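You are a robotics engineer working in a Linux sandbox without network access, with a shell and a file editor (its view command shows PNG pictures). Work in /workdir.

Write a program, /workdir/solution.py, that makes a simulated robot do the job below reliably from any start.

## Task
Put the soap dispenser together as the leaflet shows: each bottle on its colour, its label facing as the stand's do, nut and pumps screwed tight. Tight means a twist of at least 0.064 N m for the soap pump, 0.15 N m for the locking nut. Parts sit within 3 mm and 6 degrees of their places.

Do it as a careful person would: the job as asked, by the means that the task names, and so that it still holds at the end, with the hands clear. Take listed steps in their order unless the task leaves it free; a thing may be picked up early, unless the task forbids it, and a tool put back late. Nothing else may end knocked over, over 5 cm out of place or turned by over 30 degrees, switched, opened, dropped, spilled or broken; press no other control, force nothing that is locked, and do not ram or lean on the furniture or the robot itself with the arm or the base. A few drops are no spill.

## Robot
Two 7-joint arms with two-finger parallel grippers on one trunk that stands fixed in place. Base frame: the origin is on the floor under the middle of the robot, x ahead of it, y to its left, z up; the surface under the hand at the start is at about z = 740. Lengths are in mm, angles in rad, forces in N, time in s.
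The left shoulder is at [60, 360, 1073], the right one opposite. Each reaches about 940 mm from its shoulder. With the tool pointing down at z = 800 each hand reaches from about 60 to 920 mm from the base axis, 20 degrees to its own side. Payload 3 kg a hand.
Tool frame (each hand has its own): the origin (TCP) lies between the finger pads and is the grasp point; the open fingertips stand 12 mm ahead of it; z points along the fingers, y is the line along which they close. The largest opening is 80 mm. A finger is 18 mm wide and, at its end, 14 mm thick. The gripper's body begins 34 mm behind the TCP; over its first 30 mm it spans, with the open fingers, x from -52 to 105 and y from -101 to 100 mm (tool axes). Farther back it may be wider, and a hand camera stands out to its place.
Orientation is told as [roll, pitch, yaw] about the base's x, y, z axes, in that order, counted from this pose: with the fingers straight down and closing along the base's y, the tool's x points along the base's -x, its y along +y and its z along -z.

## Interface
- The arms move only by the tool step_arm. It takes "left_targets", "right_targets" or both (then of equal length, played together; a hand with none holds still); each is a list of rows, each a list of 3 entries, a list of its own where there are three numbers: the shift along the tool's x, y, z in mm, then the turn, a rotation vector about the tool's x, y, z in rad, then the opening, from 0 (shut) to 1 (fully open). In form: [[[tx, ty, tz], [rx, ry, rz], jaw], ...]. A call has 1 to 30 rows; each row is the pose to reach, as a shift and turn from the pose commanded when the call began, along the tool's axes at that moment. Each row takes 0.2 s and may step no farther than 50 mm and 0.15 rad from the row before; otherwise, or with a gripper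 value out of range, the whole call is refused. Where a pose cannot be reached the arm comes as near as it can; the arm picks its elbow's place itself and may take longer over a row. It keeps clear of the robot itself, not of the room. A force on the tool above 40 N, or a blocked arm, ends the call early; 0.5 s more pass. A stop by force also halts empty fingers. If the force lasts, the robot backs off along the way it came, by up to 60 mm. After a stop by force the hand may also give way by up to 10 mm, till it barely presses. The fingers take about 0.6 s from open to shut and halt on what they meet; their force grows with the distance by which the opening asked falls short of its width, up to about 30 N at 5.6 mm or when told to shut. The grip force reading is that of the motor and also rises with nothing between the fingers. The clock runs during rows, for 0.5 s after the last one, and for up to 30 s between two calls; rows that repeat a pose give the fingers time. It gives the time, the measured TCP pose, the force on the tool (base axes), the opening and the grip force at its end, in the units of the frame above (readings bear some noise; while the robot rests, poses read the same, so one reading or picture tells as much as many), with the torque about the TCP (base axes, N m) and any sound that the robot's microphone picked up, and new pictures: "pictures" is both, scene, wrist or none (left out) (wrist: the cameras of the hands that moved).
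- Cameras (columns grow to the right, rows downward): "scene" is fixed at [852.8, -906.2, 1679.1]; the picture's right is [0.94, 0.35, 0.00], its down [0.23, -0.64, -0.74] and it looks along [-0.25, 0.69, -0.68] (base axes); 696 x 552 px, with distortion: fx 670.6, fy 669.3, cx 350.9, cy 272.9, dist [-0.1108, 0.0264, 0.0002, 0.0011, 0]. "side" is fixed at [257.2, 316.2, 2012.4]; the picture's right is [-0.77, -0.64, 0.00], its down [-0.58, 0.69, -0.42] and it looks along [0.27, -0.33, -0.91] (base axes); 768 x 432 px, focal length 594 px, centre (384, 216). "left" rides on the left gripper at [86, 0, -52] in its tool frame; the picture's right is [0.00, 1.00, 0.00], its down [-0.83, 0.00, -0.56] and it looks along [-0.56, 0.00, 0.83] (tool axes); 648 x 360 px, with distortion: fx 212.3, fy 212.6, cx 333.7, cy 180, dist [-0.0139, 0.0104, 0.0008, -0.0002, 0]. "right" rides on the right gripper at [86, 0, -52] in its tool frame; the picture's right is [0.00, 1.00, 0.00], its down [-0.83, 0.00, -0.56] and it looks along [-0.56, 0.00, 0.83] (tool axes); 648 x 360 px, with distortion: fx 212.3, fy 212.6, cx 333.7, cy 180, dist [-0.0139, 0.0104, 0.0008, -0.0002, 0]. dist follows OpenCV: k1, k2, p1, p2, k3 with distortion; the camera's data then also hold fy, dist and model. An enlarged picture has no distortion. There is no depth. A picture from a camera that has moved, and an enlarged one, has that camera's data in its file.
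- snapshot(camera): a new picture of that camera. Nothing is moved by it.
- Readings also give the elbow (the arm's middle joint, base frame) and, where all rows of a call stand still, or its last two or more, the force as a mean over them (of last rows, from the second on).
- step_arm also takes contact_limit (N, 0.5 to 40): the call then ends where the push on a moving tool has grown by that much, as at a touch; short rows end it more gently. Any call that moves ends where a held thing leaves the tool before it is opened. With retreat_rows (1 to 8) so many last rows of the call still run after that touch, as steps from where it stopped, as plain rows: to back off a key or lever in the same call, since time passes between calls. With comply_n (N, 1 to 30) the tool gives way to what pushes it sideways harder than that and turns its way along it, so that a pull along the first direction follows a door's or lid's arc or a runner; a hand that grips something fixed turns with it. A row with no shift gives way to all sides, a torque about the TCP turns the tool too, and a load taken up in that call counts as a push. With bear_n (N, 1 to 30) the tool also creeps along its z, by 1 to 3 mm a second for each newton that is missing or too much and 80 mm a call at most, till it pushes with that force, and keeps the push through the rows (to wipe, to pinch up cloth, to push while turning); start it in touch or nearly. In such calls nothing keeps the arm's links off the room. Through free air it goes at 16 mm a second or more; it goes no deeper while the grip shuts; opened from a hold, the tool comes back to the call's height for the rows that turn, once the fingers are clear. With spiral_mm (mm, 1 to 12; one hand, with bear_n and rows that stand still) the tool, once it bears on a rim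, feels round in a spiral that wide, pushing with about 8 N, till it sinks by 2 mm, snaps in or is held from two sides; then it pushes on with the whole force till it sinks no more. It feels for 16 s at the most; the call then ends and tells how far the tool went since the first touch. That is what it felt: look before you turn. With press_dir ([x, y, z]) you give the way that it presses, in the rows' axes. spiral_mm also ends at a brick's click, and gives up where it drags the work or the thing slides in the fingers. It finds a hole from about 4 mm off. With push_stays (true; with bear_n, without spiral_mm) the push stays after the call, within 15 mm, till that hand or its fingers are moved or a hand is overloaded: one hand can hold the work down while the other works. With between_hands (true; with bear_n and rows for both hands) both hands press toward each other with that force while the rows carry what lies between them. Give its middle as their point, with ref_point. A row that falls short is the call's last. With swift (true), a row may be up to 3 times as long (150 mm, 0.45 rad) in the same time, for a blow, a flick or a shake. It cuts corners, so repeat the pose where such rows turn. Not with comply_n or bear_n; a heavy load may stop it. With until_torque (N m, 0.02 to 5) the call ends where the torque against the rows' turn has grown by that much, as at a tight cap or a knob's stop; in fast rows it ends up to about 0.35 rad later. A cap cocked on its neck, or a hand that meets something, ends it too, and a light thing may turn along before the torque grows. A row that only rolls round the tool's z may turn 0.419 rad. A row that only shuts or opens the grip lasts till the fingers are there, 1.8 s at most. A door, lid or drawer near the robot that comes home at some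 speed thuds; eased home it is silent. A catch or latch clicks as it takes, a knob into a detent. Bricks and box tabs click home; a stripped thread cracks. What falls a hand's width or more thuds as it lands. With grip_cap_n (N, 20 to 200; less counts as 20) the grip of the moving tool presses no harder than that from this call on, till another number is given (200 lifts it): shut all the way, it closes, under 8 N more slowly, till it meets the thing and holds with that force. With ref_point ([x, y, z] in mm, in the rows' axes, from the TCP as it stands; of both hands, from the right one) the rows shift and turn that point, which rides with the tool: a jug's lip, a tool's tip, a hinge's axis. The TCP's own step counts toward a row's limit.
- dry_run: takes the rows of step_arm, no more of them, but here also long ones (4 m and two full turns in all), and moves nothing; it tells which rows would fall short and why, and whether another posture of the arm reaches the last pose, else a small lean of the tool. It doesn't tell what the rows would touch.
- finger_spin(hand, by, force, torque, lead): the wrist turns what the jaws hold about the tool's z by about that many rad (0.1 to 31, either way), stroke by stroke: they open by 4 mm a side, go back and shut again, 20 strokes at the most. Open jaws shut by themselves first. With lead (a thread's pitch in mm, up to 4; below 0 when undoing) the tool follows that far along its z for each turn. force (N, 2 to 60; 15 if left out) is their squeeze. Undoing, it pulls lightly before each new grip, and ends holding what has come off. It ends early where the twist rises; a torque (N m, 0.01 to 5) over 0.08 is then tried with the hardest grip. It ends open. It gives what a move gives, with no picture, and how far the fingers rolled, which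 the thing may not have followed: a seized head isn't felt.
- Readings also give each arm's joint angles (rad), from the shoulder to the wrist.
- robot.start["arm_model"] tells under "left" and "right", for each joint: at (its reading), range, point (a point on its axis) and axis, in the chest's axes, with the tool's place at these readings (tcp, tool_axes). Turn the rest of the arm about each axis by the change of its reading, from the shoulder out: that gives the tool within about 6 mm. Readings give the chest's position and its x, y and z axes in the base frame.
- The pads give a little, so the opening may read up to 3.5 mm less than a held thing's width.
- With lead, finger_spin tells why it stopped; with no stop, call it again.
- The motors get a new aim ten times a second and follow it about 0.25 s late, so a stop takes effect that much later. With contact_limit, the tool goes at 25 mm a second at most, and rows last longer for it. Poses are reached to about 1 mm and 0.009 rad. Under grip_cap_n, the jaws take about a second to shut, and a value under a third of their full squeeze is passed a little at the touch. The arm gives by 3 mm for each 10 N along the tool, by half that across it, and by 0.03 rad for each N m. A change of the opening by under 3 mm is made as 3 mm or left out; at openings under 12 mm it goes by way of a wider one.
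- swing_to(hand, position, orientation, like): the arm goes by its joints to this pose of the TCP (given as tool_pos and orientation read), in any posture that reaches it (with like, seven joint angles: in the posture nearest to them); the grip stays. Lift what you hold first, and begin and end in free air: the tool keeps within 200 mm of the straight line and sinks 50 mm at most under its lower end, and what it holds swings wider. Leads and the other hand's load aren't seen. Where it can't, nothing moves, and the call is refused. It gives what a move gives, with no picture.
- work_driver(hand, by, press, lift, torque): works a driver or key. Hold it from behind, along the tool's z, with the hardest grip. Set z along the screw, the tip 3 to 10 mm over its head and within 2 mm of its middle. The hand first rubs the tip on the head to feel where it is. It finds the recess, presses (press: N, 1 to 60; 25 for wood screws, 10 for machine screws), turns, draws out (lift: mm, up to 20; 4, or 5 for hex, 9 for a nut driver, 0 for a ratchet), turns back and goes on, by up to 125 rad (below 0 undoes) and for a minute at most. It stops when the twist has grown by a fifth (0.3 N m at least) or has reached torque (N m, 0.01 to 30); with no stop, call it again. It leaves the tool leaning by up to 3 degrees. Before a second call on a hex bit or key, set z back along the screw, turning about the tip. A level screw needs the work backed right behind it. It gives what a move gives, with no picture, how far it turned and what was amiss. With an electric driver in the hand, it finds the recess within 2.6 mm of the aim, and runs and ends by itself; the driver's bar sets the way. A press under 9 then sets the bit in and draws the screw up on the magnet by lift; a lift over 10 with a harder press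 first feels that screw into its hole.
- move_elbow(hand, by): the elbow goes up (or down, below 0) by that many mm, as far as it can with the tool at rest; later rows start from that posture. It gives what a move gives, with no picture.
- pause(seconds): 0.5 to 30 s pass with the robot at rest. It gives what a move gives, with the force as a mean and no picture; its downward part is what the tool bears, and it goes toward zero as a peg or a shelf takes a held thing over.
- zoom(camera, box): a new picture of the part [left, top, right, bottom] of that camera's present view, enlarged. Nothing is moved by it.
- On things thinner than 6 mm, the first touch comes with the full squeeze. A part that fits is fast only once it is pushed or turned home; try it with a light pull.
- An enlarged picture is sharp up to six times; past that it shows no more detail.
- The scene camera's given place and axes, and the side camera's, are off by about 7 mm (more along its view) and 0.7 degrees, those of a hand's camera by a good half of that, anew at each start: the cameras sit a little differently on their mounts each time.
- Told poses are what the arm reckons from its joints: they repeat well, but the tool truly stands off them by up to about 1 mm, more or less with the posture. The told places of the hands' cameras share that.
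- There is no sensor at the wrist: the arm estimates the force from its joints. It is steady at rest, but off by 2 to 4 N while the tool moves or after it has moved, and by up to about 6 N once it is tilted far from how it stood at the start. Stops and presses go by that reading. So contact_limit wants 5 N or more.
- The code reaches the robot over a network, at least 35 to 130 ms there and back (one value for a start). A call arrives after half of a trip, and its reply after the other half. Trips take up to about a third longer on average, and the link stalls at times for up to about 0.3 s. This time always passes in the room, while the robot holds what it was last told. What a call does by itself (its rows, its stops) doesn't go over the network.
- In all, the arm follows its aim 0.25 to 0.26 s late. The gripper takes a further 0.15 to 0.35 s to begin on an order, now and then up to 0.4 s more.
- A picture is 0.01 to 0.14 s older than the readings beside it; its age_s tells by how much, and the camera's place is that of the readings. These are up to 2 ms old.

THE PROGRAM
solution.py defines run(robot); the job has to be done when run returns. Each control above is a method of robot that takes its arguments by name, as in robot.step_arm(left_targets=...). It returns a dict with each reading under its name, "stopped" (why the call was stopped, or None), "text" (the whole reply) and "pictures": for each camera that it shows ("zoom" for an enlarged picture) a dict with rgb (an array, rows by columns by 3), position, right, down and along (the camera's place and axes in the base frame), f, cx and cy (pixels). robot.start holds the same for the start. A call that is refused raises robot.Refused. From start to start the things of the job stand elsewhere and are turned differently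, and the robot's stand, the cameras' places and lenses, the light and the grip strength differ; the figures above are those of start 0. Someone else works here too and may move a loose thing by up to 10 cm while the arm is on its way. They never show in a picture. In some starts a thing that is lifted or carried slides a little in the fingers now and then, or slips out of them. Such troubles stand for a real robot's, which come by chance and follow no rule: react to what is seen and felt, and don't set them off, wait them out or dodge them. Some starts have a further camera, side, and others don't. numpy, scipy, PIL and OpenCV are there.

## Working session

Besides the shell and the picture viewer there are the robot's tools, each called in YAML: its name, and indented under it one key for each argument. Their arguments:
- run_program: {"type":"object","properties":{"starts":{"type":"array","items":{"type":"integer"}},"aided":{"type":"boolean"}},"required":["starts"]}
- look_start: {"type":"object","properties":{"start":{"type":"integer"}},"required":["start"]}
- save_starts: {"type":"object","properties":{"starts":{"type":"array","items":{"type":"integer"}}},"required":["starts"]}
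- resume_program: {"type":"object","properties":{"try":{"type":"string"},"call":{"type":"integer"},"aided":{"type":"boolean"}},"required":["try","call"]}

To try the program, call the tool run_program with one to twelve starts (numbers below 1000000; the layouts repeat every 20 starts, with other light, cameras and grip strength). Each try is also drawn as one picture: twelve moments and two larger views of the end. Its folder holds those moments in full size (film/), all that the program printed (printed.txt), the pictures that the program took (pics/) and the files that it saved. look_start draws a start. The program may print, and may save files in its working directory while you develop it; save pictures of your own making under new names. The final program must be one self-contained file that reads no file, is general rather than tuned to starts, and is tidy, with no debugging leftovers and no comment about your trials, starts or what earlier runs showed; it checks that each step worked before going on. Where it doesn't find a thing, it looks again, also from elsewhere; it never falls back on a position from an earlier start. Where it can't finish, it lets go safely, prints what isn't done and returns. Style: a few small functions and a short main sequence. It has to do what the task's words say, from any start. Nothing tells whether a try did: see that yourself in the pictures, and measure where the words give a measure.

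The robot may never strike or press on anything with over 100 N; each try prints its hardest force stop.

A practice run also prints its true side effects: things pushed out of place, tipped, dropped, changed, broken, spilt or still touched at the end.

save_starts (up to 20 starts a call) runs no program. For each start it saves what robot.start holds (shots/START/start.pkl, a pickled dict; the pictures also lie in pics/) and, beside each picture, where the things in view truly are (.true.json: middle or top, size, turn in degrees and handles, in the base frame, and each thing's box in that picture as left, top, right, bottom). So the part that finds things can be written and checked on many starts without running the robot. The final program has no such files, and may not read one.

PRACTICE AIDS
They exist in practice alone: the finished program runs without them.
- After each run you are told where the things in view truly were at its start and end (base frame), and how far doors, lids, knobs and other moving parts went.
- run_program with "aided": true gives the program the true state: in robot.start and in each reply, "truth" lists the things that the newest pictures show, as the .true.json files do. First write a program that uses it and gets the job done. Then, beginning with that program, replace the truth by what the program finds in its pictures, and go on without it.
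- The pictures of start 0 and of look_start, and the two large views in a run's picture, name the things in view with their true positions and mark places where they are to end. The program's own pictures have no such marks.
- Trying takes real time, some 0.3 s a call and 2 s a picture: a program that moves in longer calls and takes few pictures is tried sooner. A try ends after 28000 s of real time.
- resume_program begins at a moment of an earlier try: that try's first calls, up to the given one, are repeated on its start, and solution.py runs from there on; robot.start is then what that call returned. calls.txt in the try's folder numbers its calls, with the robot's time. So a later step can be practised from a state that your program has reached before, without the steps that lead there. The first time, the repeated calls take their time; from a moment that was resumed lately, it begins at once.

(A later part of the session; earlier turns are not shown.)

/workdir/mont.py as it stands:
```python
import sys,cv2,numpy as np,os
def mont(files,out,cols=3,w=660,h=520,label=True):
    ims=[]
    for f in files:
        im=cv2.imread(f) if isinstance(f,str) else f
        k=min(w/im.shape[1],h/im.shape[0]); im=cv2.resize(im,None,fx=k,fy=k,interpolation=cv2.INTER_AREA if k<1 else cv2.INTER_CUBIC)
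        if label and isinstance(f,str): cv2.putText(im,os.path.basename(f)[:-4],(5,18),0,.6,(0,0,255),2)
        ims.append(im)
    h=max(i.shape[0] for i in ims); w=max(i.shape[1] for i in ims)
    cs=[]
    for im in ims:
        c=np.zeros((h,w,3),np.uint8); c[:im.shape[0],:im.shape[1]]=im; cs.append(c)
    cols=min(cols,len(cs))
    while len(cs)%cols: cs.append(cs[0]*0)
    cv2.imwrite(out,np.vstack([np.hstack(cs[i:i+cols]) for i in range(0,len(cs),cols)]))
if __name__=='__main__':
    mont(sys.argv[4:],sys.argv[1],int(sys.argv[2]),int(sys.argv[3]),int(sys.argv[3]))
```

```bash
cd /workdir && cat src/h_*.py; cat debug.py; cat build.sh sm.py lg.sh rv.py
```

```text
# ---------------------------------------------------------------- taking and putting

def close_in(bench, arm, part, tool_at, q):
    """Bring the open hand round a part, looking at it on the way; tool_at gives the tool's pose for where the part is.

    Gives the views, or nothing if they show that there is no room for the hand.
    """
    bench.hover(arm, NEAR @ tool_at(), q)
    views = [arm.look(part.hull)]
    bench.refit(part, views)
    arm.move(NEAR @ tool_at(), 10)
    views.append(arm.look(part.hull))
    bench.refit(part, views)
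    tool = tool_at()
    if hand_risk(tool[None], arm.opening, bench.bodies(part))[0] > BLOCKED + 50:
        return bench.rise(arm, 0)
    arm.lower(tool, 5)
    if arm.short_of(tool):
        raise Mishap(f"the hand met something on its way to the {part.name}")
    return views


def take(bench, part, arm, grip):
    """Shut the hand on the part that it stands round, and lift it."""
    held = inverse(grip.holding(inverse(part.T) @ arm.T))
    arm.set_jaws(0)
    if arm.width < 0.8 or abs(arm.width - grip.width) > (4.5 if grip.firm else 12):
        raise Mishap(f"the fingers didn't get hold of the {part.name}")
    arm.load = held, part.shape.solids
    bench.rise(arm, 95 if part.shape is PUMP and part.T[2, 2] > 0.7 else 45, part)


def check_load(part, arm):
    """See whether the part has slid in the fingers, and how it sits there now."""
    tool, held = arm.T, arm.load[0]
    part.T = tool @ held
    step, share = align(part.shape, [arm.look(part.hull)], lambda step, view: (tool @ pose(step[..., :3], step[..., 3:]) @ held, view.T),
                        (1.5, 0.5, 1.5, 0.01, 0.08, 0.01), (4, 3, 2, 2, 1.4, 1, 0.7, 0.5, 0.4))
    if arm.width < 0.8 or share < 0.3:
        raise Mishap(f"the {part.name} has slipped")
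    seen = pose(step[:3], step[3:]) @ held
    if length(carry(tool @ seen, part.shape.hull) - part.hull).max() > 2:
        part.T, arm.load = tool @ seen, (seen, part.shape.solids)


def put(bench, part, arm, goal, q, fitting):
    """Set the held part down at the goal, let go and look at it."""
    above = pose(105 * Z) if fitting and part.shape is PUMP else NEAR
    bench.hover(arm, above @ goal @ inverse(arm.load[0]), q, part)
    check_load(part, arm)
    arm.move(above @ goal @ inverse(arm.load[0]), 12)
    check_load(part, arm)
    tool = goal @ inverse(arm.load[0])
    arm.lower(pose((-2.5 if fitting else -7) * Z) @ tool, 3.5)
    if fitting and arm.T[2, 3] > tool[2, 3] + 3.2:
        check_load(part, arm)
        tool = goal @ inverse(arm.load[0])
        arm.step([(0 * Z, 0 * Z, 0)] * 3, bear_n=8, spiral_mm=4, press_dir=(-arm.T[2, :3]).tolist())
        if arm.T[2, 3] > tool[2, 3] + 3.2:
            raise Mishap(f"the {part.name} doesn't go in")
    part.T, arm.load = arm.T @ arm.load[0], None
    arm.set_jaws(arm.width + 9)
    withdraw(bench, part, arm)


def withdraw(bench, part, arm):
    """Take the open hand away from a part, looking at it on the way."""
    arm.move(arm.aim @ pose(-30 * Z), 10)
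    arm.move(pose(20 * Z) @ arm.aim)
    views = [arm.look(part.hull)]
    bench.rise(arm, 0)
    views.append(arm.look(part.hull))
    bench.refit(part, views)
    T, sure = orient(part.shape, part.T, views, bench.bodies(part))
    if sure > 0.6 and part.shape is not NUT:
        part.T = T


def recover(bench, part, arm, origin, q):
    """After a mishap, put back what the hand still holds and leave it empty in free air."""
    arm.set_jaws(arm.opening)
    if arm.load and arm.width > 0.8:
        try:
            bench.rise(arm, max(0, CLEAR - 20 - carry(arm.T @ arm.load[0], part.shape.hull)[:, 2].min()), part)
            return put(bench, part, arm, origin, q, False)
        except Mishap:
            if arm.load:
                arm.feel(pose(-200 * Z) @ arm.T, 7)
    if arm.load:
        part.T, arm.load = arm.T @ arm.load[0], None
    arm.set_jaws(max(arm.opening, arm.width + 9 * (arm.opening == 0)))
    bench.rise(arm, np.clip(CLEAR - arm.T[2, 3], 0, 45))


def shift(bench, part, goals, fitting):
    """Move a part to the handiest of the goals; tells whether there was a way to try."""
    move = plan_move(part, goals, bench.bodies(part), bench.arms, fitting)
    if move:
        arm, grip, origin = move.arm, move.grip, part.T
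        arm.set_jaws(grip.opening, grip_cap_n=200)
        try:
            if close_in(bench, arm, part, lambda: part.T @ grip.taking, move.postures[0]):
                origin = part.T
                take(bench, part, arm, grip)
                put(bench, part, arm, move.goal, move.postures[1], fitting)
        except Mishap:
            part.failures.append(origin @ grip.taking)
            recover(bench, part, arm, origin, move.postures[0])
            part.lost = True
            raise
    return bool(move)


def set_out(bench, part):
    """Move a part to an open place or, if the hand can't get at it, one of the loose parts near it."""
    for thing in sorted(bench.loose, key=lambda thing: length(thing.middle - part.middle)):
        for upright in (False,) if thing.shape is PUMP else (True, False):
            if length(thing.middle - part.middle) < 220 and shift(
                    bench, thing, resting_places(thing, bench.stand, bench.bodies(thing), upright), False):
                return
    bench.search(part)


def sits_at(part, goals, play=0.0):
    """Whether a part is at one of the goals, or at most by the play below it."""
    ends = np.array([part.shape.middle]) if len(goals) > 2 else part.shape.hull
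    off = carry(part.T, ends) - carry(goals, ends)
    off[..., 2] -= off[..., 2].clip(-play, 0)
    return not part.lost and part.T[2, 2] > 0.99 and length(off).mean(1).min() < 3.5


def bring(bench, part, goals, play=0.0):
    """Make one move that brings a part nearer to one of the goals; tells whether it is there."""
    if not sits_at(part, goals, play) and not shift(bench, part, goals, True):
        set_out(bench, part)
    return sits_at(part, goals, play)


# ---------------------------------------------------------------- screwing

@dataclass
class Thread:
    turns: int
    stroke: float       # how far the hand goes back for a new grip
    height: float       # of the tool on the part
    width: float
    squeeze: float      # N
    tight: float        # N m, with a margin over what is asked


THREADS = {NUT: Thread(6, 1.5 * np.pi, 15.5, 24, 200, 0.22), PUMP: Thread(2, np.pi, 90, 30, 20, 0.13)}
TRAVEL = 6      # how far a nut or a pump goes down its thread
WRIST = 2.4     # how far the wrist is turned from the middle of its range


def aim_nozzle(arm, angle):
    """Lift a pump just off its thread, spin it clockwise and set it back: it ends up pointing the way it is set on."""
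    rest = arm.aim[2, 3]
    if not arm.feel(pose(6 * Z) @ arm.aim, 2):
        arm.play(arm.rolling(wrapped(arm.wound + angle) - arm.wound))
    arm.feel(pose((rest - 0.5 - arm.aim[2, 3]) * Z) @ arm.aim, 2)


def run_down(arm, thread, lowest):
    """Turn the held part in quick strokes till just short of the thread's end, or till it resists twice running."""
    whole, stops = 2 * np.pi * thread.turns, 0
    left = whole - 0.15
    while left > 0.05 and stops < 2:
        if WRIST - arm.wound < min(left, 0.8):
            arm.regrip(thread.stroke)
        before, stroke = arm.wound, min(left, WRIST + 0.2 - arm.wound)
        advance = np.clip(arm.aim[2, 3] - lowest, 0, TRAVEL * stroke / whole)
        stops = stops + 1 if arm.step(arm.rolling(stroke, advance), until_torque=0.25) else 0
        left -= arm.wound - before if stops else stroke


def tighten(arm, thread):
    """Twist the held part by small steps till the torque rises, and let go; tells whether the torque let go of was enough."""
    readings = [arm.twist]
    while arm.twist - min(readings[-8:]) < thread.tight + 0.06 and len(readings) < 24:
        if arm.wound > WRIST + (0.3 if len(readings) > 1 else -0.7):
            arm.regrip(np.pi)
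        arm.play(arm.rolling(0.06))
        readings.append(arm.twist)
    arm.set_jaws(thread.width + 14)
    return readings[-1] - arm.twist > thread.tight


def upright(part):
    """A part's pose with its lean taken out."""
    return pose(part.middle, np.arctan2(part.T[1, 0], part.T[0, 0]) * Z) @ pose(np.negative(part.shape.middle))


def plan_screwing(bench, part, thread):
    """The best arm to screw a part, its tool's pose in the part's frame, and its posture."""
    holds = pose(thread.height * Z) @ attitudes((0, 40, 140, 180, 220, 320), 180)
    tools, options = upright(part) @ holds, []
    for arm in bench.arms:
        cost, q = reaching(arm, tools, hand_risk(tools, thread.width + 14, bench.bodies(part)), bench.bodies())
        cost += 0.3 * arm.chain.wound(q) + length(arm.T[:3, 3] - part.middle) / 300
        options.append((cost.min(), arm, holds[cost.argmin()], q[cost.argmin()]))
    return min(options, key=lambda option: option[0])[1:]


def screw(bench, part):
    """Screw down a nut or a pump that rests on its thread; tells whether it is tight and at its seat."""
    thread, seat = THREADS[part.shape], part.seat
    arm, hold, q = plan_screwing(bench, part, thread)
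    arm.set_jaws(thread.width + 14, grip_cap_n=thread.squeeze)
    try:
        if not (views := close_in(bench, arm, part, lambda: upright(part) @ hold, q)):
            return False
        arm.set_jaws(0)
        if part.shape is PUMP and part.T[2, 3] > seat[2, 3] + TRAVEL / 2:
            bench.turn_right(part, views)
            aim_nozzle(arm, turn_of(inverse(seat) @ upright(part))[2])
        for attempt in range(4):
            if attempt % 2 == 0:
                run_down(arm, thread, seat[2, 3] + thread.height - 1)
            if tighten(arm, thread):
                break
            arm.set_jaws(0)
        else:
            raise Mishap(f"the {part.name} doesn't get tight")
    except Mishap:
        recover(bench, part, arm, part.T, q)
        raise
    part.T = pose((seat[2, 3] - part.T[2, 3]) * Z) @ part.T
    withdraw(bench, part, arm)
    return sits_at(part, seat @ attitudes(ROUND))


# ---------------------------------------------------------------- the job

def make_way(bench, part):
    """Set a part out now if those that are fitted before it would bar the way to it; tells whether it is free."""
    earlier = bench.loose[:bench.loose.index(part)]
    bare = bench.bodies(part, *earlier)
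    later = access(part, bare + [(other.seat, other.shape.solids) for other in earlier], bench.arms)
    if later < 12 or later < min(access(part, bare, bench.arms) + 5, BLOCKED):
        return True
    set_out(bench, part)
    return False


def install(bench, part):
    """Take the next step in fitting a part; tells whether it is done."""
    if part.shape in THREADS:
        return bring(bench, part, part.seat @ pose(TRAVEL * Z) @ attitudes(ROUND), TRAVEL) and screw(bench, part)
    if part.shape is BAR:
        return bring(bench, part, part.seat @ attitudes((0, 180)))
    if bring(bench, part, part.seat[None]) and bench.turn_right(part, bench.look_from_front(part)) < 0.3:
        bench.search(part)
    return sits_at(part, part.seat[None])


def allot_seats(bench, places):
    """Give each part its seat; of the pumps, those that are easier to get at come first."""
    bench.loose[-3:] = sorted(bench.pumps, key=lambda pump: BLOCKED if pump.lost else access(pump, bench.bodies(pump), bench.arms))
    seats = [*((0, y, 10.4) for y in places), (0, 0, 98.9), (0, -118, 114), *((0, y, 41.4) for y in PLACES)]
    for part, seat in zip(bench.loose, seats):
        part.seat = bench.stand @ pose(seat)


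def persist(bench, step, part, tries=12):
    """Repeat a step till it tells that it is done, looking for whatever gets lost on the way."""
    trouble = "it takes too many moves"
    for _ in range(tries):
        try:
            for thing in bench.things:
                if thing.lost:
                    bench.search(thing)
            if step(bench, part):
                return
        except Mishap as mishap:
            trouble = mishap
    raise Mishap(f"at the {part.name}: {trouble}")


def run(robot):
    bench = Bench(robot)
    try:
        allot_seats(bench, bench.take_stock())
        for part in bench.loose[1:]:
            persist(bench, make_way, part)
        while bench.loose:
            persist(bench, install, bench.loose[0])
            del bench.loose[0]
        print("The dispenser is assembled.")
    except Mishap as mishap:
        print(f"Stopped {mishap}. Not fitted: {', '.join(part.name for part in bench.loose)}.")
    for arm in bench.arms:
        with suppress(Mishap):
            bench.park(arm)


# ================= development only
import time as _time, traceback as _tb, pickle as _pk, sys as _sys
np.set_printoptions(suppress=True, linewidth=250, precision=1)
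_S = dict(t=0, n=0, truth=[], views=[], bench=None)
_F = open('log.txt', 'w')
def _log(*a): print(f"{_S['t']:.0f}", *a, file=_F, flush=True)
def _d(A, B, mid=(0, 0, 0)): return f"d{point(B, mid) - point(A, mid)} r{np.degrees(turn_of(B @ inverse(A)))}"
def _p(T, mid=(0, 0, 0)): return f"{point(T, mid)} tilt{np.degrees(np.arccos(T[2, 2].clip(-1, 1))):.0f} yaw{np.degrees(np.arctan2(T[1, 0], T[0, 0])):.0f}"
def _tr(part):
    key = part.name.split()[0] if 'bottle' in part.name else part.name.split()[-1]
    c = [t for t in _S['truth'] if key in t['name']]
    if not c or part.T is None: return ''
    t = min(c, key=lambda t: length(part.middle - t['centre']))
    return f"TRUE {t['centre']} y{t['yaw']:.0f} t{t['tilt']:.0f}"
_call = Arm.call
def call(self, control, **k):
    try: r = _call(self, control, **k)
    except Mishap as e: _log('REFUSED', control, str(e)[:300]); raise
    _S['t'] = r.get('time_s', _S['t']); _S['n'] += 1
    if control == 'zoom': _S['truth'] = r.get('truth', [])
    else:
        extra = [l[:200] for l in r['text'].split('\n') if not l.startswith(('left_', 'right_', 'chest', 'time')) and 'joints allow' not in l]
        o = {a: b for a, b in k.items() if a in ('contact_limit', 'until_torque', 'spiral_mm')}
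        _log(' .', _S['n'], self.name[0], control[:5], len(k.get(self.name + '_targets', [])), *o, self.T[:3, 3], 'e', self.T[:3, 3] - ((self.aim @ pose(*k[self.name + '_targets'][-1][:2]))[:3, 3] if control == 'step_arm' else k['position']), 'F', self.read('contact_force'), 'Tz', self.read('torque')[2], 'w', self.width, 'j7 %.1f' % self.joints[6], *extra)
    return r
Arm.call = call
_vi = View.__init__
def vi(self, picture, arm, wide):
    _vi(self, picture, arm, wide); self.n = len(_S['views'])
    _S['views'].append(dict({k: v for k, v in picture.items() if k != 'rgb'}, hand=arm.name, wide=wide, tool=arm.T, width=arm.width, truth=_S['truth'], call=_S['n'],
                            things=[(t.T, t.lost) for t in _S['bench'].things], load=arm.load and arm.load[0]))
View.__init__ = vi
_mi = Mishap.__init__
def mi(self, *a): _mi(self, *a); _log('MISHAP', *a)
Mishap.__init__ = mi
def _wrap(owner, name, after=None, before=None):
    f = owner[name] if isinstance(owner, dict) else getattr(owner, name)
    def g(*a, **k):
        b = before(*a) if before else None; t = _time.process_time()
        r = f(*a, **k); _S['cpu'] = _time.process_time() - t
        if after: after(r, b, *a)
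        return r
    owner.__setitem__(name, g) if isinstance(owner, dict) else setattr(owner, name, g)
_G = globals()
_wrap(Bench, '__init__', lambda r, b, s, robot: _S.update(bench=s))
_wrap(_G, 'align', lambda r, b, *a: _S.update(share=round(float(r[1]), 2), step=r[0]))
_wrap(_G, 'find', lambda r, b, *a: _S.update(score=round(float(r[1]), 2)))
_wrap(_G, 'calibrate', lambda r, b, T, v, arms: _log('calibrate', _p(r[0]), _d(T, r[0]), round(r[1], 2), [a.mount[:3, 3] for a in arms], len(v)))
_wrap(Bench, 'spot', lambda r, b, s, t, *a: _log('spot', t.name, r, _S['score'], t.T is not None and _p(t.T, t.shape.middle), 'cpu %.1f' % _S['cpu']))
_wrap(_G, 'orient', lambda r, b, sh, T, *a: _log('orient', _p(r[0], sh.middle), 'sure %.2f' % r[1]))
_wrap(Bench, 'search', None, lambda s, t: _log('SEARCH', t.name))
_wrap(_G, 'plan_move', lambda m, b, p, g, bo, ar, fit_: _log('plan', p.name, 'fit' if fit_ else 'stage', len(g), 'cpu %.1f' % _S['cpu'], m and f"{m.arm.name} w{m.grip.width:.0f} tilt{np.degrees(np.arccos(-(p.T @ m.grip.taking)[2, 2])):.0f}>{np.degrees(np.arccos(-(m.goal @ m.grip.T)[2, 2].clip(-1,1))):.0f} off{m.grip.off * (1, 1, 1, 57, 57, 57)} cost {m.cost:.1f} to {_p(m.goal, p.shape.middle)}"))
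_rf = Bench.refit
def rf(s, p, v):
    T = p.T
    try: _rf(s, p, v)
    finally: _log('refit', _sys._getframe(1).f_code.co_name, p.name, 'v', [x.n for x in v], 'share', _S['share'], _p(p.T, p.shape.middle), _d(T, p.T, p.shape.middle), _tr(p))
Bench.refit = rf
_wrap(_G, 'check_load', lambda v, b, p, *a: _log('inhand', p.name, 'v', len(_S['views']) - 1, 'share', _S['share'], _S['step'] * (1, 1, 1, 57, 57, 57), _p(p.T, p.shape.middle), _tr(p)))
_wrap(Bench, 'spot_at_seat', lambda r, b, s, t, *a: _log('atseat', t.name, r, _S['share']))
_wrap(_G, 'tighten', lambda r, b, *a: _log('TIGHTEN', r))
_wrap(_G, 'screw', lambda r, b, s, p: _log('screwed', p.name, r, _tr(p)))
_wrap(_G, 'install', lambda r, b, s, p: (_log('INSTALL', p.name, r), _dump()))
def _dump():
    b = _S['bench']; _pk.dump(dict(views=_S['views'], stand=b.stand, mounts={a.name: a.mount for a in b.arms}), open('V.pkl', 'wb'))
_run = run
def run(robot):
    try: _run(robot)
    except Exception: _log(_tb.format_exc()); print(_tb.format_exc()[-500:])
    _dump(); print('t', _S['t'], 'calls', _S['n'], 'mishaps', open('log.txt').read().count('MISHAP'))
#!/bin/bash
# build.sh [final]
cd /workdir; cat src/[a-h]_*.py > solution.py; [ "$1" = final ] || cat debug.py $1 >> solution.py; python3 -m py_compile solution.py && wc -l solution.py
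import sys,re,glob
for d in sorted(glob.glob(f'runs/{sys.argv[1]}*')):
    o=d.split('start')[1]+':'
    for l in open(d+'/log.txt'):
        l=l.replace('locking ','').replace(' bottle','');w=l.split()
        if len(w)<2: continue
        if len(sys.argv)>2 and w[0].isdigit() and int(w[0])>int(sys.argv[2]): break
        if w[1]=='plan' and w[7]!='None': o+=f" {w[0]}{w[2][:2]}{'>' if w[3]=='fit' else '~'}{w[7][0]}{w[8][1:]}"
        if w[1]=='MISHAP':
            m=l.split('MISHAP')[1];k=[b for a,b in(('left the tool','SLIP'),("where it was",'MOVED'),('has slipped','slid'),('met something','MET'),('get hold','NOHOLD'),('go in','NOTIN'),('get tight','NOTTIGHT'),('be seen','UNSEEN')) if a in m]
            o+=f" !{w[0]}"+(k[0] if k else '('+m.strip()[:70]+')')
        if w[1]=='TIGHTEN': o+=' T' if w[2]=='True' else ' t-'
        if w[1]=='INSTALL' and w[3]=='True': o+='.'
        if 'Traceback' in l: o+=' CRASH'
    print(o)
#!/bin/bash
# lg.sh run_start t0 t1 [width]
awk -v a=$2 -v b=$3 '$1>=a && $1<=b' /workdir/runs/$1/log.txt | tr -s ' ' | sed 's/; the commanded pose is now the measured one//; s/\[ /[/g; s/ \]/]/g; s/locking //; s/ bottle//' | cut -c1-${4:-170}
"""replay views of a run"""
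import os
os.environ['OPENBLAS_NUM_THREADS']='1'
import time,sys,pickle,glob
from mont import mont
for f in sorted(glob.glob('/workdir/src/[a-h]_*.py')): exec(compile(open(f).read(),f,'exec'))
np.set_printoptions(suppress=True,linewidth=200,precision=2)
SH=[LEAFLET,BAR,*BOTTLES.values(),NUT,PUMP,PUMP,PUMP]
class FA:
    def __init__(s,m,d): s.mount,s.d=m,d
    def bodies(s): return [(s.d['tool'],HAND+fingers(s.d['width']))]
class Run:
    def __init__(s,n):
        s.D=pickle.load(open(f'runs/{n}/V.pkl','rb'));s.F=sorted(glob.glob(f'runs/{n}/pics/*_zoom.png'),key=lambda f:int(os.path.basename(f).split('_')[0]));s.S=s.D['stand'];s.n=len(s.D['views'])
    def __getitem__(s,i):
        d=s.D['views'][i];v=View(dict(d,rgb=cv2.imread(s.F[i])[:,:,::-1].copy()),FA(s.D['mounts'][d['hand']],d),d['wide']);v.d=d;return v
    def things(s,i): return [t for t,l in s.D['views'][min(i,s.n-1)]['things']]
    def bodies(s,i,*but): return [(s.S,p) for p in(GROUND,RACK,FRAME)]+[(T,SH[j].solids) for j,(T,l) in enumerate(s.D['views'][i]['things']) if not l and j not in but]
def draw(v,items=(),about=None,half=80,out=300):
    k=out/max(v.rgb.shape);a=cv2.resize(v.rgb[:,:,::-1],None,fx=k,fy=k,interpolation=cv2.INTER_AREA);o=np.zeros(2)+(k-1)/2
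    if about is not None:
        l=point(inverse(v.T),about);u=v.project(l)
        k=out/(2*half*v.f/l[2]);o=out/2-k*u
        a=cv2.warpAffine(v.rgb[:,:,::-1],np.array([[k,0,o[0]],[0,k,o[1]]]),(out,out),flags=cv2.INTER_CUBIC)
    eye=v.T[:3,3]
    for sh,T in items:
        P=carry(T,sh.contour(point(inverse(T),eye))[0]);ok=first_hit(eye,P-eye,[(t,s.solids) for s,t in items]+list(v.hand))>1
        for p in v.project(carry(inverse(v.T),P[ok])):
            if v.shows(p): cv2.circle(a,tuple(np.round((p*k+o)*8).astype(int)),5,(0,0,255),-1,cv2.LINE_AA,3)
    return a
```

```bash
cd /workdir && python3 sm.py 019; ls runs/019_start21; ls runs | tail -30
```

```text
20: 83ye>l42. 124bl~l42 156bl>l42 209bl>r22 !251NOTIN !268MOVED 286bl~r42 !313slid !317slid 342bl~r42 377bl~l42 !390MOVED 408bl~r42 450bl>r42 496bl>l22. 559gr>l42. 622ba>l52. 660nu>r24 t- T T T T 842nu>r24 !853SLIP 870nu>r24 !886SLIP 903nu>r24 !919SLIP 939nu>r24 !958slid !963SLIP 983nu>r24 !998SLIP 1018nu>r24 !1037SLIP 1052nu>r24 !1071slid !1074slid 1092nu>r24 !1108SLIP !1112SLIP
21: 122gr~l42 161ye>l42 210ye>l42. 248bl~l42 282bl>l42. 328gr~l42 364gr>l42 408gr>l22. 455ba>l52. 487nu>l24 t- t- t- T. 690pu>l30 !720slid 763pu>r30 T. 856pu~r30 890pu>r30 T !968MOVED !1077UNSEEN !1140UNSEEN !1205UNSEEN !1359UNSEEN !1423UNSEEN !1534UNSEEN !1624UNSEEN
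22: 91nu~l24 125pu~r41 !143MOVED 159pu~r45 !199MOVED 222ye>l42 258ye>l42. 308bl~l42 345bl>l42. 387gr>l42. 434ba>l52. 466nu>r24 T 589nu>r24 !611NOTIN !622MOVED 639nu>l24 !668slid 691nu~r24 !714SLIP 728pu~r13 !751slid !756slid 791pu~r41 884nu>r24 !891MOVED 938nu~r24 !952MET !956MET
23: 90ye>r42. 131bl>r42. 176gr>l42. 238ba>l52. 276nu>r24 314nu>r24 336nu>r24 365nu>r24 396nu>r24 428nu>r24 452nu>r24 493nu>r24 !514NOTIN 544nu>r24 589nu>r24 615nu>r24 637nu>r24 !678NOTIN
24: 37ye>l42. 112bl>l42. 165gr>l42. 226ba>l52. 265nu>r24 T T 431nu>r24 !442SLIP 490nu>r24 !517slid !520SLIP 568nu>r24 588nu>r24 !599SLIP 622nu>r24 !649SLIP 673nu>r24 !696SLIP 713nu~l24 !735MET 756nu~l24 !778SLIP !781SLIP
25: 91ye>l42 130ye>l42 174ye>l42. 213bl>l42 !230SLIP 248bl>r42 !271SLIP 296bl>l42 !315SLIP 333bl>l22 !349SLIP 368bl>l22 !387SLIP 405bl~l42 442bl>l42. 490gr>l42. 548ba>l52. 589nu>l24 T 704nu>r24 !723SLIP 740nu>r24 !758SLIP 783nu>r24 !817NOTIN !822(stopped in row 2 (right hand): the force on the tool passed its limit ) 842nu~l24 !860MET 879nu~r24 !895MET 918nu~r24 !936MET 961nu~r24 1000nu~r24 !1019MET !1091MET
27: 40nu~l24 103ye>l42. 138bl>l42. 182gr>l42 235gr>l22 281gr>l22 334gr>l22 385gr>l22 !429NOTIN !447MOVED 464gr>l22 !507NOTIN 542gr>l22. 592ba>l52. 626nu>l24 !640SLIP !950SLIP
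28: 39ye>l42. 115bl>l42. 156gr>r42. 210ba>l52. 249nu>r24 !267MET 289nu>r24 t- T 426nu>r24 452nu>r24 !473NOTIN !485MOVED 503nu>r24 !521SLIP 537nu>r24 !554SLIP 574nu>r24 !595SLIP 612nu>r24 !629SLIP 648nu>r24 !664SLIP 683nu>r24 !701SLIP 721nu>r24 !738SLIP 757nu>r24 !774SLIP !778SLIP
V.pkl
calls.txt
film
film.png
log.txt
pics
printed.txt
solution.py
013_start4
013_start5
013_start6
013_start7
013_start8
013_start9
014_start10
014_start11
014_start12
014_start13
014_start14
014_start15
014_start16
014_start17
014_start18
014_start19
015_start0
015_start6
015_start7
016_start9
017_start9
018_start9
019_start20
019_start21
019_start22
019_start23
019_start24
019_start25
019_start27
019_start28
```

View /workdir/start0/pics/000_side.png

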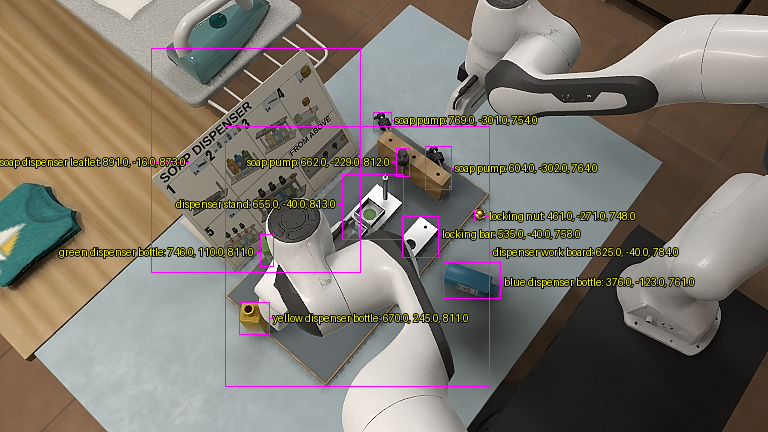

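```bash
cd /workdir && ./lg.sh 019_start21 500 690 150 | cut -c1-150
```

```text
500 . 377 l step_ 1 [482.8 -170. 767.5] e [-0.1 0.2 0.1] F [-0.2 0.2 1.] Tz -0.03 w 23.9 j7 -1.1
502 . 378 l step_ 3 [482.7 -169.9 812.] e [-0.2 0.3 -0.4] F [-0.2 -0.5 -0.6] Tz -0.09 w 23.9 j7 -1.1
503 . 379 l step_ 5 [482.3 -169.6 949.4] e [-0.6 0.6 -0.8] F [-1.3 -0.1 -0.6] Tz 0.11 w 23.9 j7 -1.1
505 . 380 l swing 0 [655.7 -6.4 949.8] e [0.2 0.9 -0.2] F [0.1 -0.6 -1.1] Tz 0.15 w 23.9 j7 -1.3
505 inhand nut v 170 share 0.61 [0.4 0.1 1.3 -0.1 0.6 0.] [655.6 -6.9 942.3] tilt0 yaw-30 TRUE [655.0, -8.0, 942.0] y-160 t2
506 . 382 l step_ 2 [655. -7. 929.8] e [-0.5 0.3 -0.8] F [-1.3 0.4 0.5] Tz 0.1 w 23.9 j7 -1.3
506 inhand nut v 171 share 0.61 [0.5 0.2 1.1 -0.1 0.6 0.] [654.9 -7.5 922.3] tilt0 yaw-30 TRUE [654.0, -9.0, 922.0] y-160 t2
507 . 384 l step_ 1 [655.1 -7. 930.3] e [-0.4 0.3 -0.3] F [-0.8 -0.3 0.6] Tz 0.08 w 23.9 j7 -1.3
510 . 385 l step_ 14 contact_limit [655.6 -6.8 887.] e [0.1 0.5 3.9] F [-0.6 0.5 1.3] Tz 0.14 w 23.9 j7 -1.3 stopped in row 14 (left hand): the force 
512 . 386 l step_ 1 [655.6 -6.8 887.] e [0. 0. 0.] F [-0.8 0.6 1.3] Tz 0.14 w 33.1 j7 -1.3
513 . 387 l step_ 4 [655.4 -6.7 917.] e [-0.2 0. 0.] F [-0.2 0.1 -1.2] Tz -0.24 w 33.1 j7 -1.3
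514 . 388 l step_ 1 [654.9 -6.5 936.8] e [-0.7 0.2 -0.2] F [0.2 -1.1 -0.6] Tz -0.14 w 33.1 j7 -1.3
515 . 390 l step_ 1 [655.5 -7. 947.4] e [-0.1 -0.3 0.4] F [-1.6 -0.9 -0.5] Tz -0.09 w 33.1 j7 -1.3
515 refit withdraw nut v [172, 173] share 0.62 [655.8 -4.9 880.] tilt1 yaw-32 d[0.4 2.3 0.5] r[-0.8 -1.2 -1.5] TRUE [655.0, -8.0, 879.0] y-161 t0
515 orient [655.8 -4.9 880.] tilt1 yaw-32 sure 0.84
516 . 392 l step_ 1 [655.4 -6.9 947.4] e [-0.2 -0.2 0.4] F [-1.7 -1.2 0.] Tz -0.08 w 38.0 j7 -1.3
518 . 393 l swing 0 [656. -4.5 947.2] e [0.2 0.4 0.2] F [-1.1 0.3 0.3] Tz -0.02 w 38.0 j7 -0.7
518 refit close_in nut v [174] share 0.68 [654.1 -4.9 880.9] tilt1 yaw-32 d[-1.8 0. 1.] r[1.3 0.3 -0.6] TRUE [655.0, -8.0, 879.0] y-161 t0
519 . 395 l step_ 2 [654.1 -5.2 933.7] e [0. -0.3 -0.2] F [0.1 0.4 1.4] Tz 0.07 w 38.0 j7 -0.7
519 refit close_in nut v [174, 175] share 0.68 [653.9 -4.7 880.9] tilt0 yaw-31 d[-0.2 0.2 -0.] r[-0.5 0.8 0.8] TRUE [655.0, -8.0, 879.0] y-161 t0
520 . 397 l step_ 1 [653.8 -4.6 934.] e [-0.1 0.1 0.1] F [-0.2 0.1 0.2] Tz 0.03 w 38.0 j7 -0.7
522 . 398 l step_ 10 contact_limit [653.8 -4.5 888.6] e [-0.1 0.2 -0.3] F [-0.2 0.1 1.8] Tz 0.2 w 38.0 j7 -0.7
523 . 399 l step_ 1 [653.9 -4.5 888.7] e [-0. 0.2 -0.2] F [0.3 0.2 1.6] Tz 0.18 w 24.3 j7 -0.7
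526 . 400 l step_ 7 until_torque [651.2 -11.2 888.4] e [-2.7 -6.5 -0.1] F [-1.8 -10.9 1.3] Tz 0.15 w 24.3 j7 -3.2
530 . 401 l step_ 14 [653.1 -4. 887.8] e [1.9 7.2 -0.6] F [-2.6 1.7 1.2] Tz 0.16 w 23.6 j7 1.2
534 . 402 l step_ 12 until_torque [652.3 -6.1 887.9] e [-0.8 -2.1 0.8] F [-5.7 -3.5 0.] Tz 0.08 w 23.6 j7 -3.0
539 . 403 l step_ 14 [654.2 -5.6 887.4] e [1.1 -1.6 0.3] F [1.3 -1.7 -0.1] Tz 0.11 w 23.9 j7 1.3
543 . 404 l step_ 12 until_torque [651.5 -7.3 887.] e [-1.6 -3.3 0.7] F [-6.9 -5.2 0.9] Tz 0.01 w 23.6 j7 -3.0
548 . 405 l step_ 14 [654. -5.8 886.5] e [2.5 1.5 -0.5] F [0.8 -2.3 0.3] Tz 0.31 w 23.9 j7 1.3
551 . 406 l step_ 12 until_torque [652.1 -7.7 886.3] e [0.6 -0.4 0.1] F [-4.7 -6.9 1.1] Tz 0.04 w 23.6 j7 -3.0
556 . 407 l step_ 14 [654.9 -5.9 886.7] e [3.4 1.4 0.5] F [3.9 -3. 0.5] Tz 0.04 w 23.9 j7 1.3
559 . 408 l step_ 12 until_torque [650.7 -7.6 886.5] e [-4.2 -1.7 0.5] F [-5.6 -3.4 3.] Tz 0.0 w 23.6 j7 -3.0
565 . 409 l step_ 14 [653.5 -4.2 885.7] e [2.8 3.4 -0.8] F [-2.1 -0.2 0.7] Tz -0.15 w 24.3 j7 1.3
566 . 410 l step_ 12 until_torque [653.3 -7.8 885.5] e [-0.2 -3.6 0.5] F [-1.9 -2.2 1.2] Tz 0.04 w 24.3 j7 0.7 stopped in row 4 (left hand): the torqu
570 . 411 l step_ 10 until_torque [652.4 -7.1 886.3] e [-0.9 0.7 1.4] F [-5. 0.4 2.1] Tz 0.11 w 23.6 j7 -3.1
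575 . 412 l step_ 14 [652.1 -6.8 884.7] e [-1.2 1. -0.2] F [-4.7 3.7 1.9] Tz 0.07 w 24.3 j7 1.3
578 . 413 l step_ 12 until_torque [651.7 -8.7 884.6] e [-1.6 -0.9 0.5] F [-5.1 -0.1 0.8] Tz -0.04 w 23.6 j7 -3.0
584 . 414 l step_ 14 [652.8 -7. 883.5] e [-0.5 0.8 -0.6] F [-3.7 2.7 1.] Tz 0.05 w 23.6 j7 1.3
587 . 415 l step_ 12 until_torque [652.7 -7.4 883.1] e [-0.6 0.4 -0.3] F [-5.9 1.3 0.5] Tz -0.02 w 23.6 j7 -3.0
592 . 416 l step_ 14 [654.5 -8.6 883.9] e [1.2 -0.8 0.5] F [1.7 -2.4 -0.2] Tz -0.04 w 23.6 j7 1.3
595 . 417 l step_ 6 until_torque [654. -10.4 883.7] e [0.7 -2.6 0.7] F [3.7 -5.9 0.4] Tz 0.08 w 23.6 j7 -0.6
596 . 418 l step_ 1 [653.9 -10.4 883.7] e [0.6 -2.6 0.7] F [2.8 -5.4 0.] Tz 0.1 w 23.6 j7 -0.6
596 . 419 l step_ 1 [653.8 -10.4 883.7] e [0.5 -2.6 0.7] F [3.1 -5.6 0.4] Tz 0.09 w 23.6 j7 -0.7
597 . 420 l step_ 1 [653.7 -10.4 883.6] e [0.4 -2.6 0.6] F [1.6 -5. 1.1] Tz 0.12 w 23.6 j7 -0.7
598 . 421 l step_ 1 [653.6 -10.4 883.6] e [0.3 -2.6 0.6] F [1.4 -5.3 0.7] Tz 0.08 w 23.6 j7 -0.8
599 . 422 l step_ 1 [653.5 -10.3 883.6] e [0.2 -2.5 0.6] F [0.1 -5.3 -0.5] Tz 0.07 w 23.6 j7 -0.8
600 . 423 l step_ 1 [653.5 -10.3 883.6] e [0.2 -2.5 0.6] F [0.3 -5.2 1.3] Tz 0.1 w 23.6 j7 -0.9
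601 . 424 l step_ 1 [653.4 -10.3 883.5] e [0.1 -2.5 0.5] F [1. -4.8 0.] Tz 0.19 w 23.6 j7 -0.9
601 . 425 l step_ 1 [653.3 -10.3 883.5] e [-0. -2.5 0.5] F [0.5 -5.5 0.9] Tz 0.2 w 23.6 j7 -1.0
602 . 426 l step_ 1 [653.3 -10.2 883.5] e [-0. -2.4 0.5] F [0.8 -5.8 0.6] Tz 0.14 w 23.6 j7 -1.1
603 . 427 l step_ 1 [653.2 -10.2 883.5] e [-0.1 -2.4 0.5] F [1.4 -4.5 0.8] Tz 0.02 w 23.6 j7 -1.1
604 . 428 l step_ 1 [653.2 -10.2 883.5] e [-0.1 -2.4 0.5] F [2. -5.9 0.7] Tz 0.09 w 23.6 j7 -1.2
604 . 429 l step_ 1 [653.1 -10.1 883.5] e [-0.2 -2.3 0.5] F [0.9 -5.4 1.] Tz 0.09 w 23.6 j7 -1.2
605 . 430 l step_ 1 [653.1 -10.1 883.5] e [-0.2 -2.3 0.5] F [2. -5. 0.6] Tz 0.06 w 23.6 j7 -1.3
606 . 431 l step_ 1 [653. -10. 883.5] e [-0.3 -2.2 0.5] F [0.7 -5.5 0.4] Tz 0.09 w 23.6 j7 -1.3
607 . 432 l step_ 1 [653. -10. 883.5] e [-0.3 -2.2 0.5] F [0.2 -6. 0.7] Tz -0.03 w 23.6 j7 -1.4
608 . 433 l step_ 1 [652.9 -9.9 883.5] e [-0.4 -2.1 0.5] F [1.4 -4.1 0.4] Tz -0.07 w 23.6 j7 -1.5
608 . 434 l step_ 1 [652.9 -9.9 883.5] e [-0.4 -2.1 0.5] F [1.3 -6.3 0.3] Tz -0.15 w 23.6 j7 -1.5
609 . 435 l step_ 1 [652.9 -9.8 883.4] e [-0.4 -2. 0.4] F [-2.8 -3. 1.1] Tz -0.1 w 23.6 j7 -1.6
610 . 436 l step_ 1 [652.8 -9.9 883.4] e [-0.5 -2.1 0.4] F [-3.6 -2.2 1.1] Tz -0.04 w 23.6 j7 -1.6
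611 . 437 l step_ 1 [652.8 -9.8 883.4] e [-0.5 -2. 0.4] F [-3.1 -1.8 0.8] Tz -0.04 w 23.6 j7 -1.7
612 . 438 l step_ 1 [652.8 -9.8 883.4] e [-0.5 -2. 0.4] F [-2.4 -1.8 0.3] Tz -0.02 w 23.6 j7 -1.7
612 . 439 l step_ 1 [652.8 -9.7 883.4] e [-0.5 -1.9 0.4] F [-2.7 -2.7 0.2] Tz -0.07 w 23.6 j7 -1.8
613 . 440 l step_ 1 [652.8 -9.7 883.4] e [-0.5 -1.9 0.4] F [-3.1 -2.6 0.8] Tz 0.0 w 23.6 j7 -1.8
614 . 441 l step_ 1 [654.2 -7.7 883.4] e [0.9 0.1 0.4] F [-1.1 -0.9 -0.2] Tz -0.12 w 38.4 j7 -1.8
614 TIGHTEN False
615 . 442 l step_ 1 [654.1 -8.2 883.4] e [0.8 -0.4 0.4] F [-0.8 -2.6 -0.1] Tz -0.13 w 23.6 j7 -1.8
616 . 443 l step_ 1 [654.2 -8.2 883.4] e [0.9 -0.4 0.4] F [0.2 -3. 0.5] Tz -0.06 w 23.6 j7 -1.9
617 . 444 l step_ 1 [654.3 -8.5 883.4] e [1. -0.7 0.4] F [-0.9 -3.3 -0.1] Tz -0.1 w 23.6 j7 -1.9
618 . 445 l step_ 1 [654.3 -8.6 883.4] e [1. -0.8 0.4] F [0.4 -3.1 1.] Tz -0.03 w 23.6 j7 -2.0
618 . 446 l step_ 1 [654.4 -8.6 883.4] e [1.1 -0.8 0.4] F [0.9 -2.9 0.5] Tz 0.02 w 23.6 j7 -2.1
619 . 447 l step_ 1 [654.3 -8.7 883.4] e [1. -0.9 0.4] F [3. -4.9 -0.3] Tz -0.06 w 23.6 j7 -2.1
620 . 448 l step_ 1 [654.4 -8.7 883.4] e [1.1 -0.9 0.4] F [2.8 -6.3 1.4] Tz -0.1 w 23.6 j7 -2.2
621 . 449 l step_ 1 [654.3 -8.8 883.4] e [1. -1. 0.4] F [3.4 -3.6 0.3] Tz -0.03 w 23.6 j7 -2.2
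621 . 450 l step_ 1 [654.3 -8.9 883.4] e [1. -1.1 0.4] F [3. -4.7 -0.1] Tz 0.05 w 23.6 j7 -2.3
622 . 451 l step_ 1 [654.4 -9. 883.3] e [1.1 -1.2 0.3] F [3.6 -5.8 -0.3] Tz 0.16 w 23.6 j7 -2.3
623 . 452 l step_ 1 [654.3 -9. 883.3] e [1. -1.2 0.3] F [3. -4. -0.3] Tz 0.16 w 23.6 j7 -2.4
624 . 453 l step_ 1 [654.2 -9.2 883.3] e [0.9 -1.4 0.3] F [3.8 -5.3 0.9] Tz 0.15 w 23.6 j7 -2.4
625 . 454 l step_ 1 [654.2 -9.2 883.3] e [0.9 -1.4 0.3] F [3.6 -4.8 0.3] Tz 0.12 w 23.6 j7 -2.5
625 . 455 l step_ 1 [654.1 -9.3 883.3] e [0.8 -1.5 0.3] F [3.5 -4.3 -0.5] Tz 0.18 w 23.6 j7 -2.6
627 . 456 l step_ 1 [654.2 -9.3 883.3] e [0.9 -1.5 0.3] F [-0.2 0.8 -0.5] Tz 0.18 w 38.4 j7 -2.6
627 TIGHTEN False
628 . 457 l step_ 1 [654.1 -9.3 883.3] e [0.8 -1.5 0.3] F [-0.2 0.6 -0.5] Tz 0.18 w 23.6 j7 -2.6
633 . 458 l step_ 14 [653. -7.8 883.2] e [-0.3 0. 0.2] F [-3.6 0.7 0.4] Tz 0.18 w 23.6 j7 1.8
637 . 459 l step_ 13 until_torque [653. -9. 883.1] e [-0.3 -1.2 0.9] F [-1.5 -4. 0.1] Tz 0.21 w 24.3 j7 -3.0
641 . 460 l step_ 14 [653.8 -7.7 882.7] e [0.5 0.1 0.5] F [-0.4 0.6 1.6] Tz 0.23 w 24.3 j7 1.4
646 . 461 l step_ 12 until_torque [652.8 -9.3 882.2] e [-0.5 -1.5 0.7] F [-1.1 -3.2 0.4] Tz 0.28 w 24.3 j7 -3.0
650 . 462 l step_ 14 [653.6 -7.9 881.4] e [0.3 -0.1 -0.1] F [-0.7 0.2 1.1] Tz 0.07 w 24.3 j7 1.3
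651 . 463 l step_ 12 until_torque [654.6 -7.6 881.9] e [1.3 0.2 1.2] F [-2.4 -1.4 0.1] Tz 0.13 w 23.6 j7 1.1 stopped in row 3 (left hand): the torque 
654 . 464 l step_ 11 until_torque [653. -9.9 881.7] e [-1.6 -2.3 0.5] F [-1.9 1.3 -0.3] Tz 0.08 w 24.3 j7 -0.7 stopped in row 6 (left hand): the torqu
654 . 465 l step_ 1 [653. -10.1 881.8] e [0. -0.2 0.1] F [-0.8 -0.6 -1.1] Tz 0.28 w 24.3 j7 -0.7
655 . 466 l step_ 1 [652.9 -10.2 881.8] e [-0.1 -0.3 0.1] F [-0.8 -0.8 0.3] Tz 0.21 w 24.3 j7 -0.8
656 . 467 l step_ 1 [652.8 -10.2 881.8] e [-0.2 -0.3 0.1] F [-0.7 0. 0.] Tz 0.1 w 24.3 j7 -0.8
657 . 468 l step_ 1 [652.8 -10.4 881.8] e [-0.2 -0.5 0.1] F [-0.2 0.1 -0.1] Tz 0.14 w 23.9 j7 -0.9
658 . 469 l step_ 1 [652.7 -10.3 881.8] e [-0.3 -0.4 0.1] F [-1.1 -1. 0.1] Tz 0.14 w 23.9 j7 -0.9
658 . 470 l step_ 1 [652.6 -10.2 881.9] e [-0.4 -0.3 0.2] F [0.4 -0.3 0.6] Tz 0.14 w 23.6 j7 -1.0
659 . 471 l step_ 1 [652.3 -10.8 882.] e [-0.7 -0.9 0.3] F [-2.6 1.4 1.3] Tz 0.18 w 23.6 j7 -1.0
660 . 472 l step_ 1 [652.4 -11.2 881.6] e [-0.6 -1.3 -0.1] F [-4.2 0. 1.4] Tz 0.17 w 23.6 j7 -1.1
661 . 473 l step_ 1 [652.4 -10.8 881.4] e [-0.6 -0.9 -0.3] F [-3.1 0. 0.7] Tz 0.1 w 23.6 j7 -1.1
661 . 474 l step_ 1 [652.3 -10.5 881.4] e [-0.7 -0.6 -0.3] F [-2.2 -0.2 1.5] Tz 0.07 w 23.9 j7 -1.2
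662 . 475 l step_ 1 [652. -10.9 881.4] e [-1. -1. -0.3] F [-3.3 -0.1 1.1] Tz 0.18 w 23.9 j7 -1.3
663 . 476 l step_ 1 [652.2 -10.2 881.4] e [-0.8 -0.3 -0.3] F [-3.2 -0.4 1.2] Tz 0.17 w 24.3 j7 -1.3
664 . 477 l step_ 1 [651.9 -10.5 881.4] e [-1.1 -0.6 -0.3] F [-4.4 -1.2 1.3] Tz 0.15 w 24.3 j7 -1.4
664 . 478 l step_ 1 [652.1 -10. 881.3] e [-0.9 -0.1 -0.4] F [-1.5 -0.3 -0.1] Tz 0.13 w 24.3 j7 -1.4
665 . 479 l step_ 1 [652. -10.1 881.3] e [-1. -0.2 -0.4] F [-4.5 1.7 0.7] Tz 0.2 w 24.3 j7 -1.5
666 . 480 l step_ 1 [652. -10. 881.3] e [-1. -0.1 -0.4] F [-4.2 1.5 0.6] Tz 0.1 w 24.3 j7 -1.5
667 . 481 l step_ 1 [652.1 -9.7 881.4] e [-0.9 0.2 -0.3] F [-3.4 1.9 1.4] Tz 0.06 w 23.9 j7 -1.6
668 . 482 l step_ 1 [652.2 -9.6 881.4] e [-0.8 0.3 -0.3] F [-4.7 1.2 0.4] Tz 0.17 w 23.9 j7 -1.6
668 . 483 l step_ 1 [652.5 -9.3 881.4] e [-0.5 0.6 -0.3] F [-4.1 2.6 0.4] Tz 0.16 w 23.6 j7 -1.7
669 . 484 l step_ 1 [652.6 -9.2 881.3] e [-0.4 0.7 -0.4] F [-5.1 2.1 0.9] Tz 0.22 w 23.6 j7 -1.8
670 . 485 l step_ 1 [652.3 -9.5 881.3] e [-0.7 0.4 -0.4] F [-5.9 3.6 1.8] Tz 0.21 w 23.6 j7 -1.8
671 . 486 l step_ 1 [652.3 -9.3 881.2] e [-0.7 0.6 -0.5] F [-3.8 1.5 0.2] Tz 0.23 w 23.6 j7 -1.9
672 . 487 l step_ 1 [652.8 -9.3 881.1] e [-0.2 0.6 -0.6] F [-4.6 3.3 2.4] Tz 0.26 w 23.9 j7 -1.9
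673 . 488 l step_ 1 [652.8 -9.3 881.2] e [-0.2 0.6 -0.5] F [-0.6 0.1 1.] Tz 0.07 w 37.6 j7 -1.9
673 TIGHTEN False
674 . 489 l step_ 1 [652.8 -9.3 881.2] e [-0.2 0.6 -0.5] F [-0.6 0. 1.] Tz 0.12 w 23.9 j7 -1.9
675 . 490 l step_ 1 [652.5 -9.5 881.2] e [-0.5 0.4 -0.5] F [-4. 4.5 1.6] Tz 0.24 w 23.9 j7 -2.0
676 . 491 l step_ 1 [651.9 -9.4 881.3] e [-1.1 0.5 -0.4] F [-3.8 2.7 -0.3] Tz 0.27 w 24.3 j7 -2.0
677 . 492 l step_ 1 [652. -9.3 881.3] e [-1. 0.6 -0.4] F [-3.2 2.6 -0.7] Tz 0.25 w 24.3 j7 -2.1
677 . 493 l step_ 1 [652.4 -9.1 881.2] e [-0.6 0.8 -0.5] F [-2.4 3. 1.7] Tz 0.32 w 24.3 j7 -2.1
678 . 494 l step_ 1 [652.7 -9.1 881.1] e [-0.3 0.8 -0.6] F [-3. 4. 0.6] Tz 0.27 w 24.3 j7 -2.2
679 . 495 l step_ 1 [652.3 -9.1 881.1] e [-0.7 0.8 -0.6] F [-3.7 3.4 1.3] Tz 0.22 w 24.3 j7 -2.2
680 . 496 l step_ 1 [652.9 -9.1 881.1] e [-0.1 0.8 -0.6] F [0.9 0.8 0.6] Tz 0.23 w 24.3 j7 -2.3
681 . 497 l step_ 1 [652.6 -9.1 881.1] e [-0.4 0.8 -0.6] F [-2.1 3.4 -0.2] Tz 0.09 w 23.9 j7 -2.4
681 . 498 l step_ 1 [653.3 -9.2 881.1] e [0.3 0.7 -0.6] F [0.2 3.2 0.7] Tz 0.11 w 23.6 j7 -2.4
682 . 499 l step_ 1 [653.2 -9.2 881.1] e [0.2 0.7 -0.6] F [-0.5 3.6 0.7] Tz 0.17 w 23.6 j7 -2.5
683 . 500 l step_ 1 [653.1 -9.2 881.1] e [0.1 0.7 -0.6] F [-1.1 3.4 0.7] Tz 0.28 w 23.6 j7 -2.5
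684 . 501 l step_ 1 [653.2 -9.2 881.1] e [0.2 0.7 -0.6] F [-0.2 2.9 0.5] Tz 0.29 w 23.6 j7 -2.6
684 . 502 l step_ 1 [653.4 -9.3 881.1] e [0.4 0.6 -0.6] F [-0.5 3.1 0.9] Tz 0.32 w 23.6 j7 -2.6
685 . 503 l step_ 1 [653.5 -9.3 881.1] e [0.5 0.6 -0.6] F [-0.5 3.8 0.] Tz 0.35 w 23.9 j7 -2.7
686 . 504 l step_ 1 [653.8 -9.5 881.1] e [0.8 0.4 -0.6] F [-0.9 3.2 0.6] Tz 0.38 w 24.3 j7 -2.7
687 . 505 l step_ 1 [653.3 -10.5 881.5] e [0.3 -0.6 -0.2] F [0. 0.1 0.7] Tz 0.14 w 38.4 j7 -2.7
687 TIGHTEN True
689 . 506 l step_ 4 [652.9 -10.2 911.7] e [-0.1 -0.4 0.] F [-0.2 -0.5 -1.] Tz 0.01 w 38.4 j7 -2.8
689 . 507 l step_ 1 [652.9 -10. 931.2] e [-0.1 -0.2 -0.5] F [0.6 -0.5 -0.5] Tz 0.17 w 38.4 j7 -2.8
690 . 509 l step_ 1 [653. -10.3 947.1] e [0. -0.5 0.] F [0.9 -0.4 -1.5] Tz 0.04 w 38.4 j7 -2.8
690 refit withdraw nut v [176, 177] share 0.58 [656.6 -10. 874.5] tilt1 yaw-32 d[2.7 -5.2 2.4] r[0.2 -0.5 -0.1] TRUE [653.0, -9.0, 873.0] y-168 t0
690 orient [656.6 -10. 874.5] tilt1 yaw-32 sure 0.84
690 screwed nut True TRUE [653.0, -9.0, 873.0] y-168 t0
690 INSTALL nut True
690 plan pump fit 24 cpu 0.4 left w30 tilt35>55 off[0. 0. 0. 0. 0. 0.] cost 8.2 to [655.6 172.2 883.] tilt0 yaw15
```

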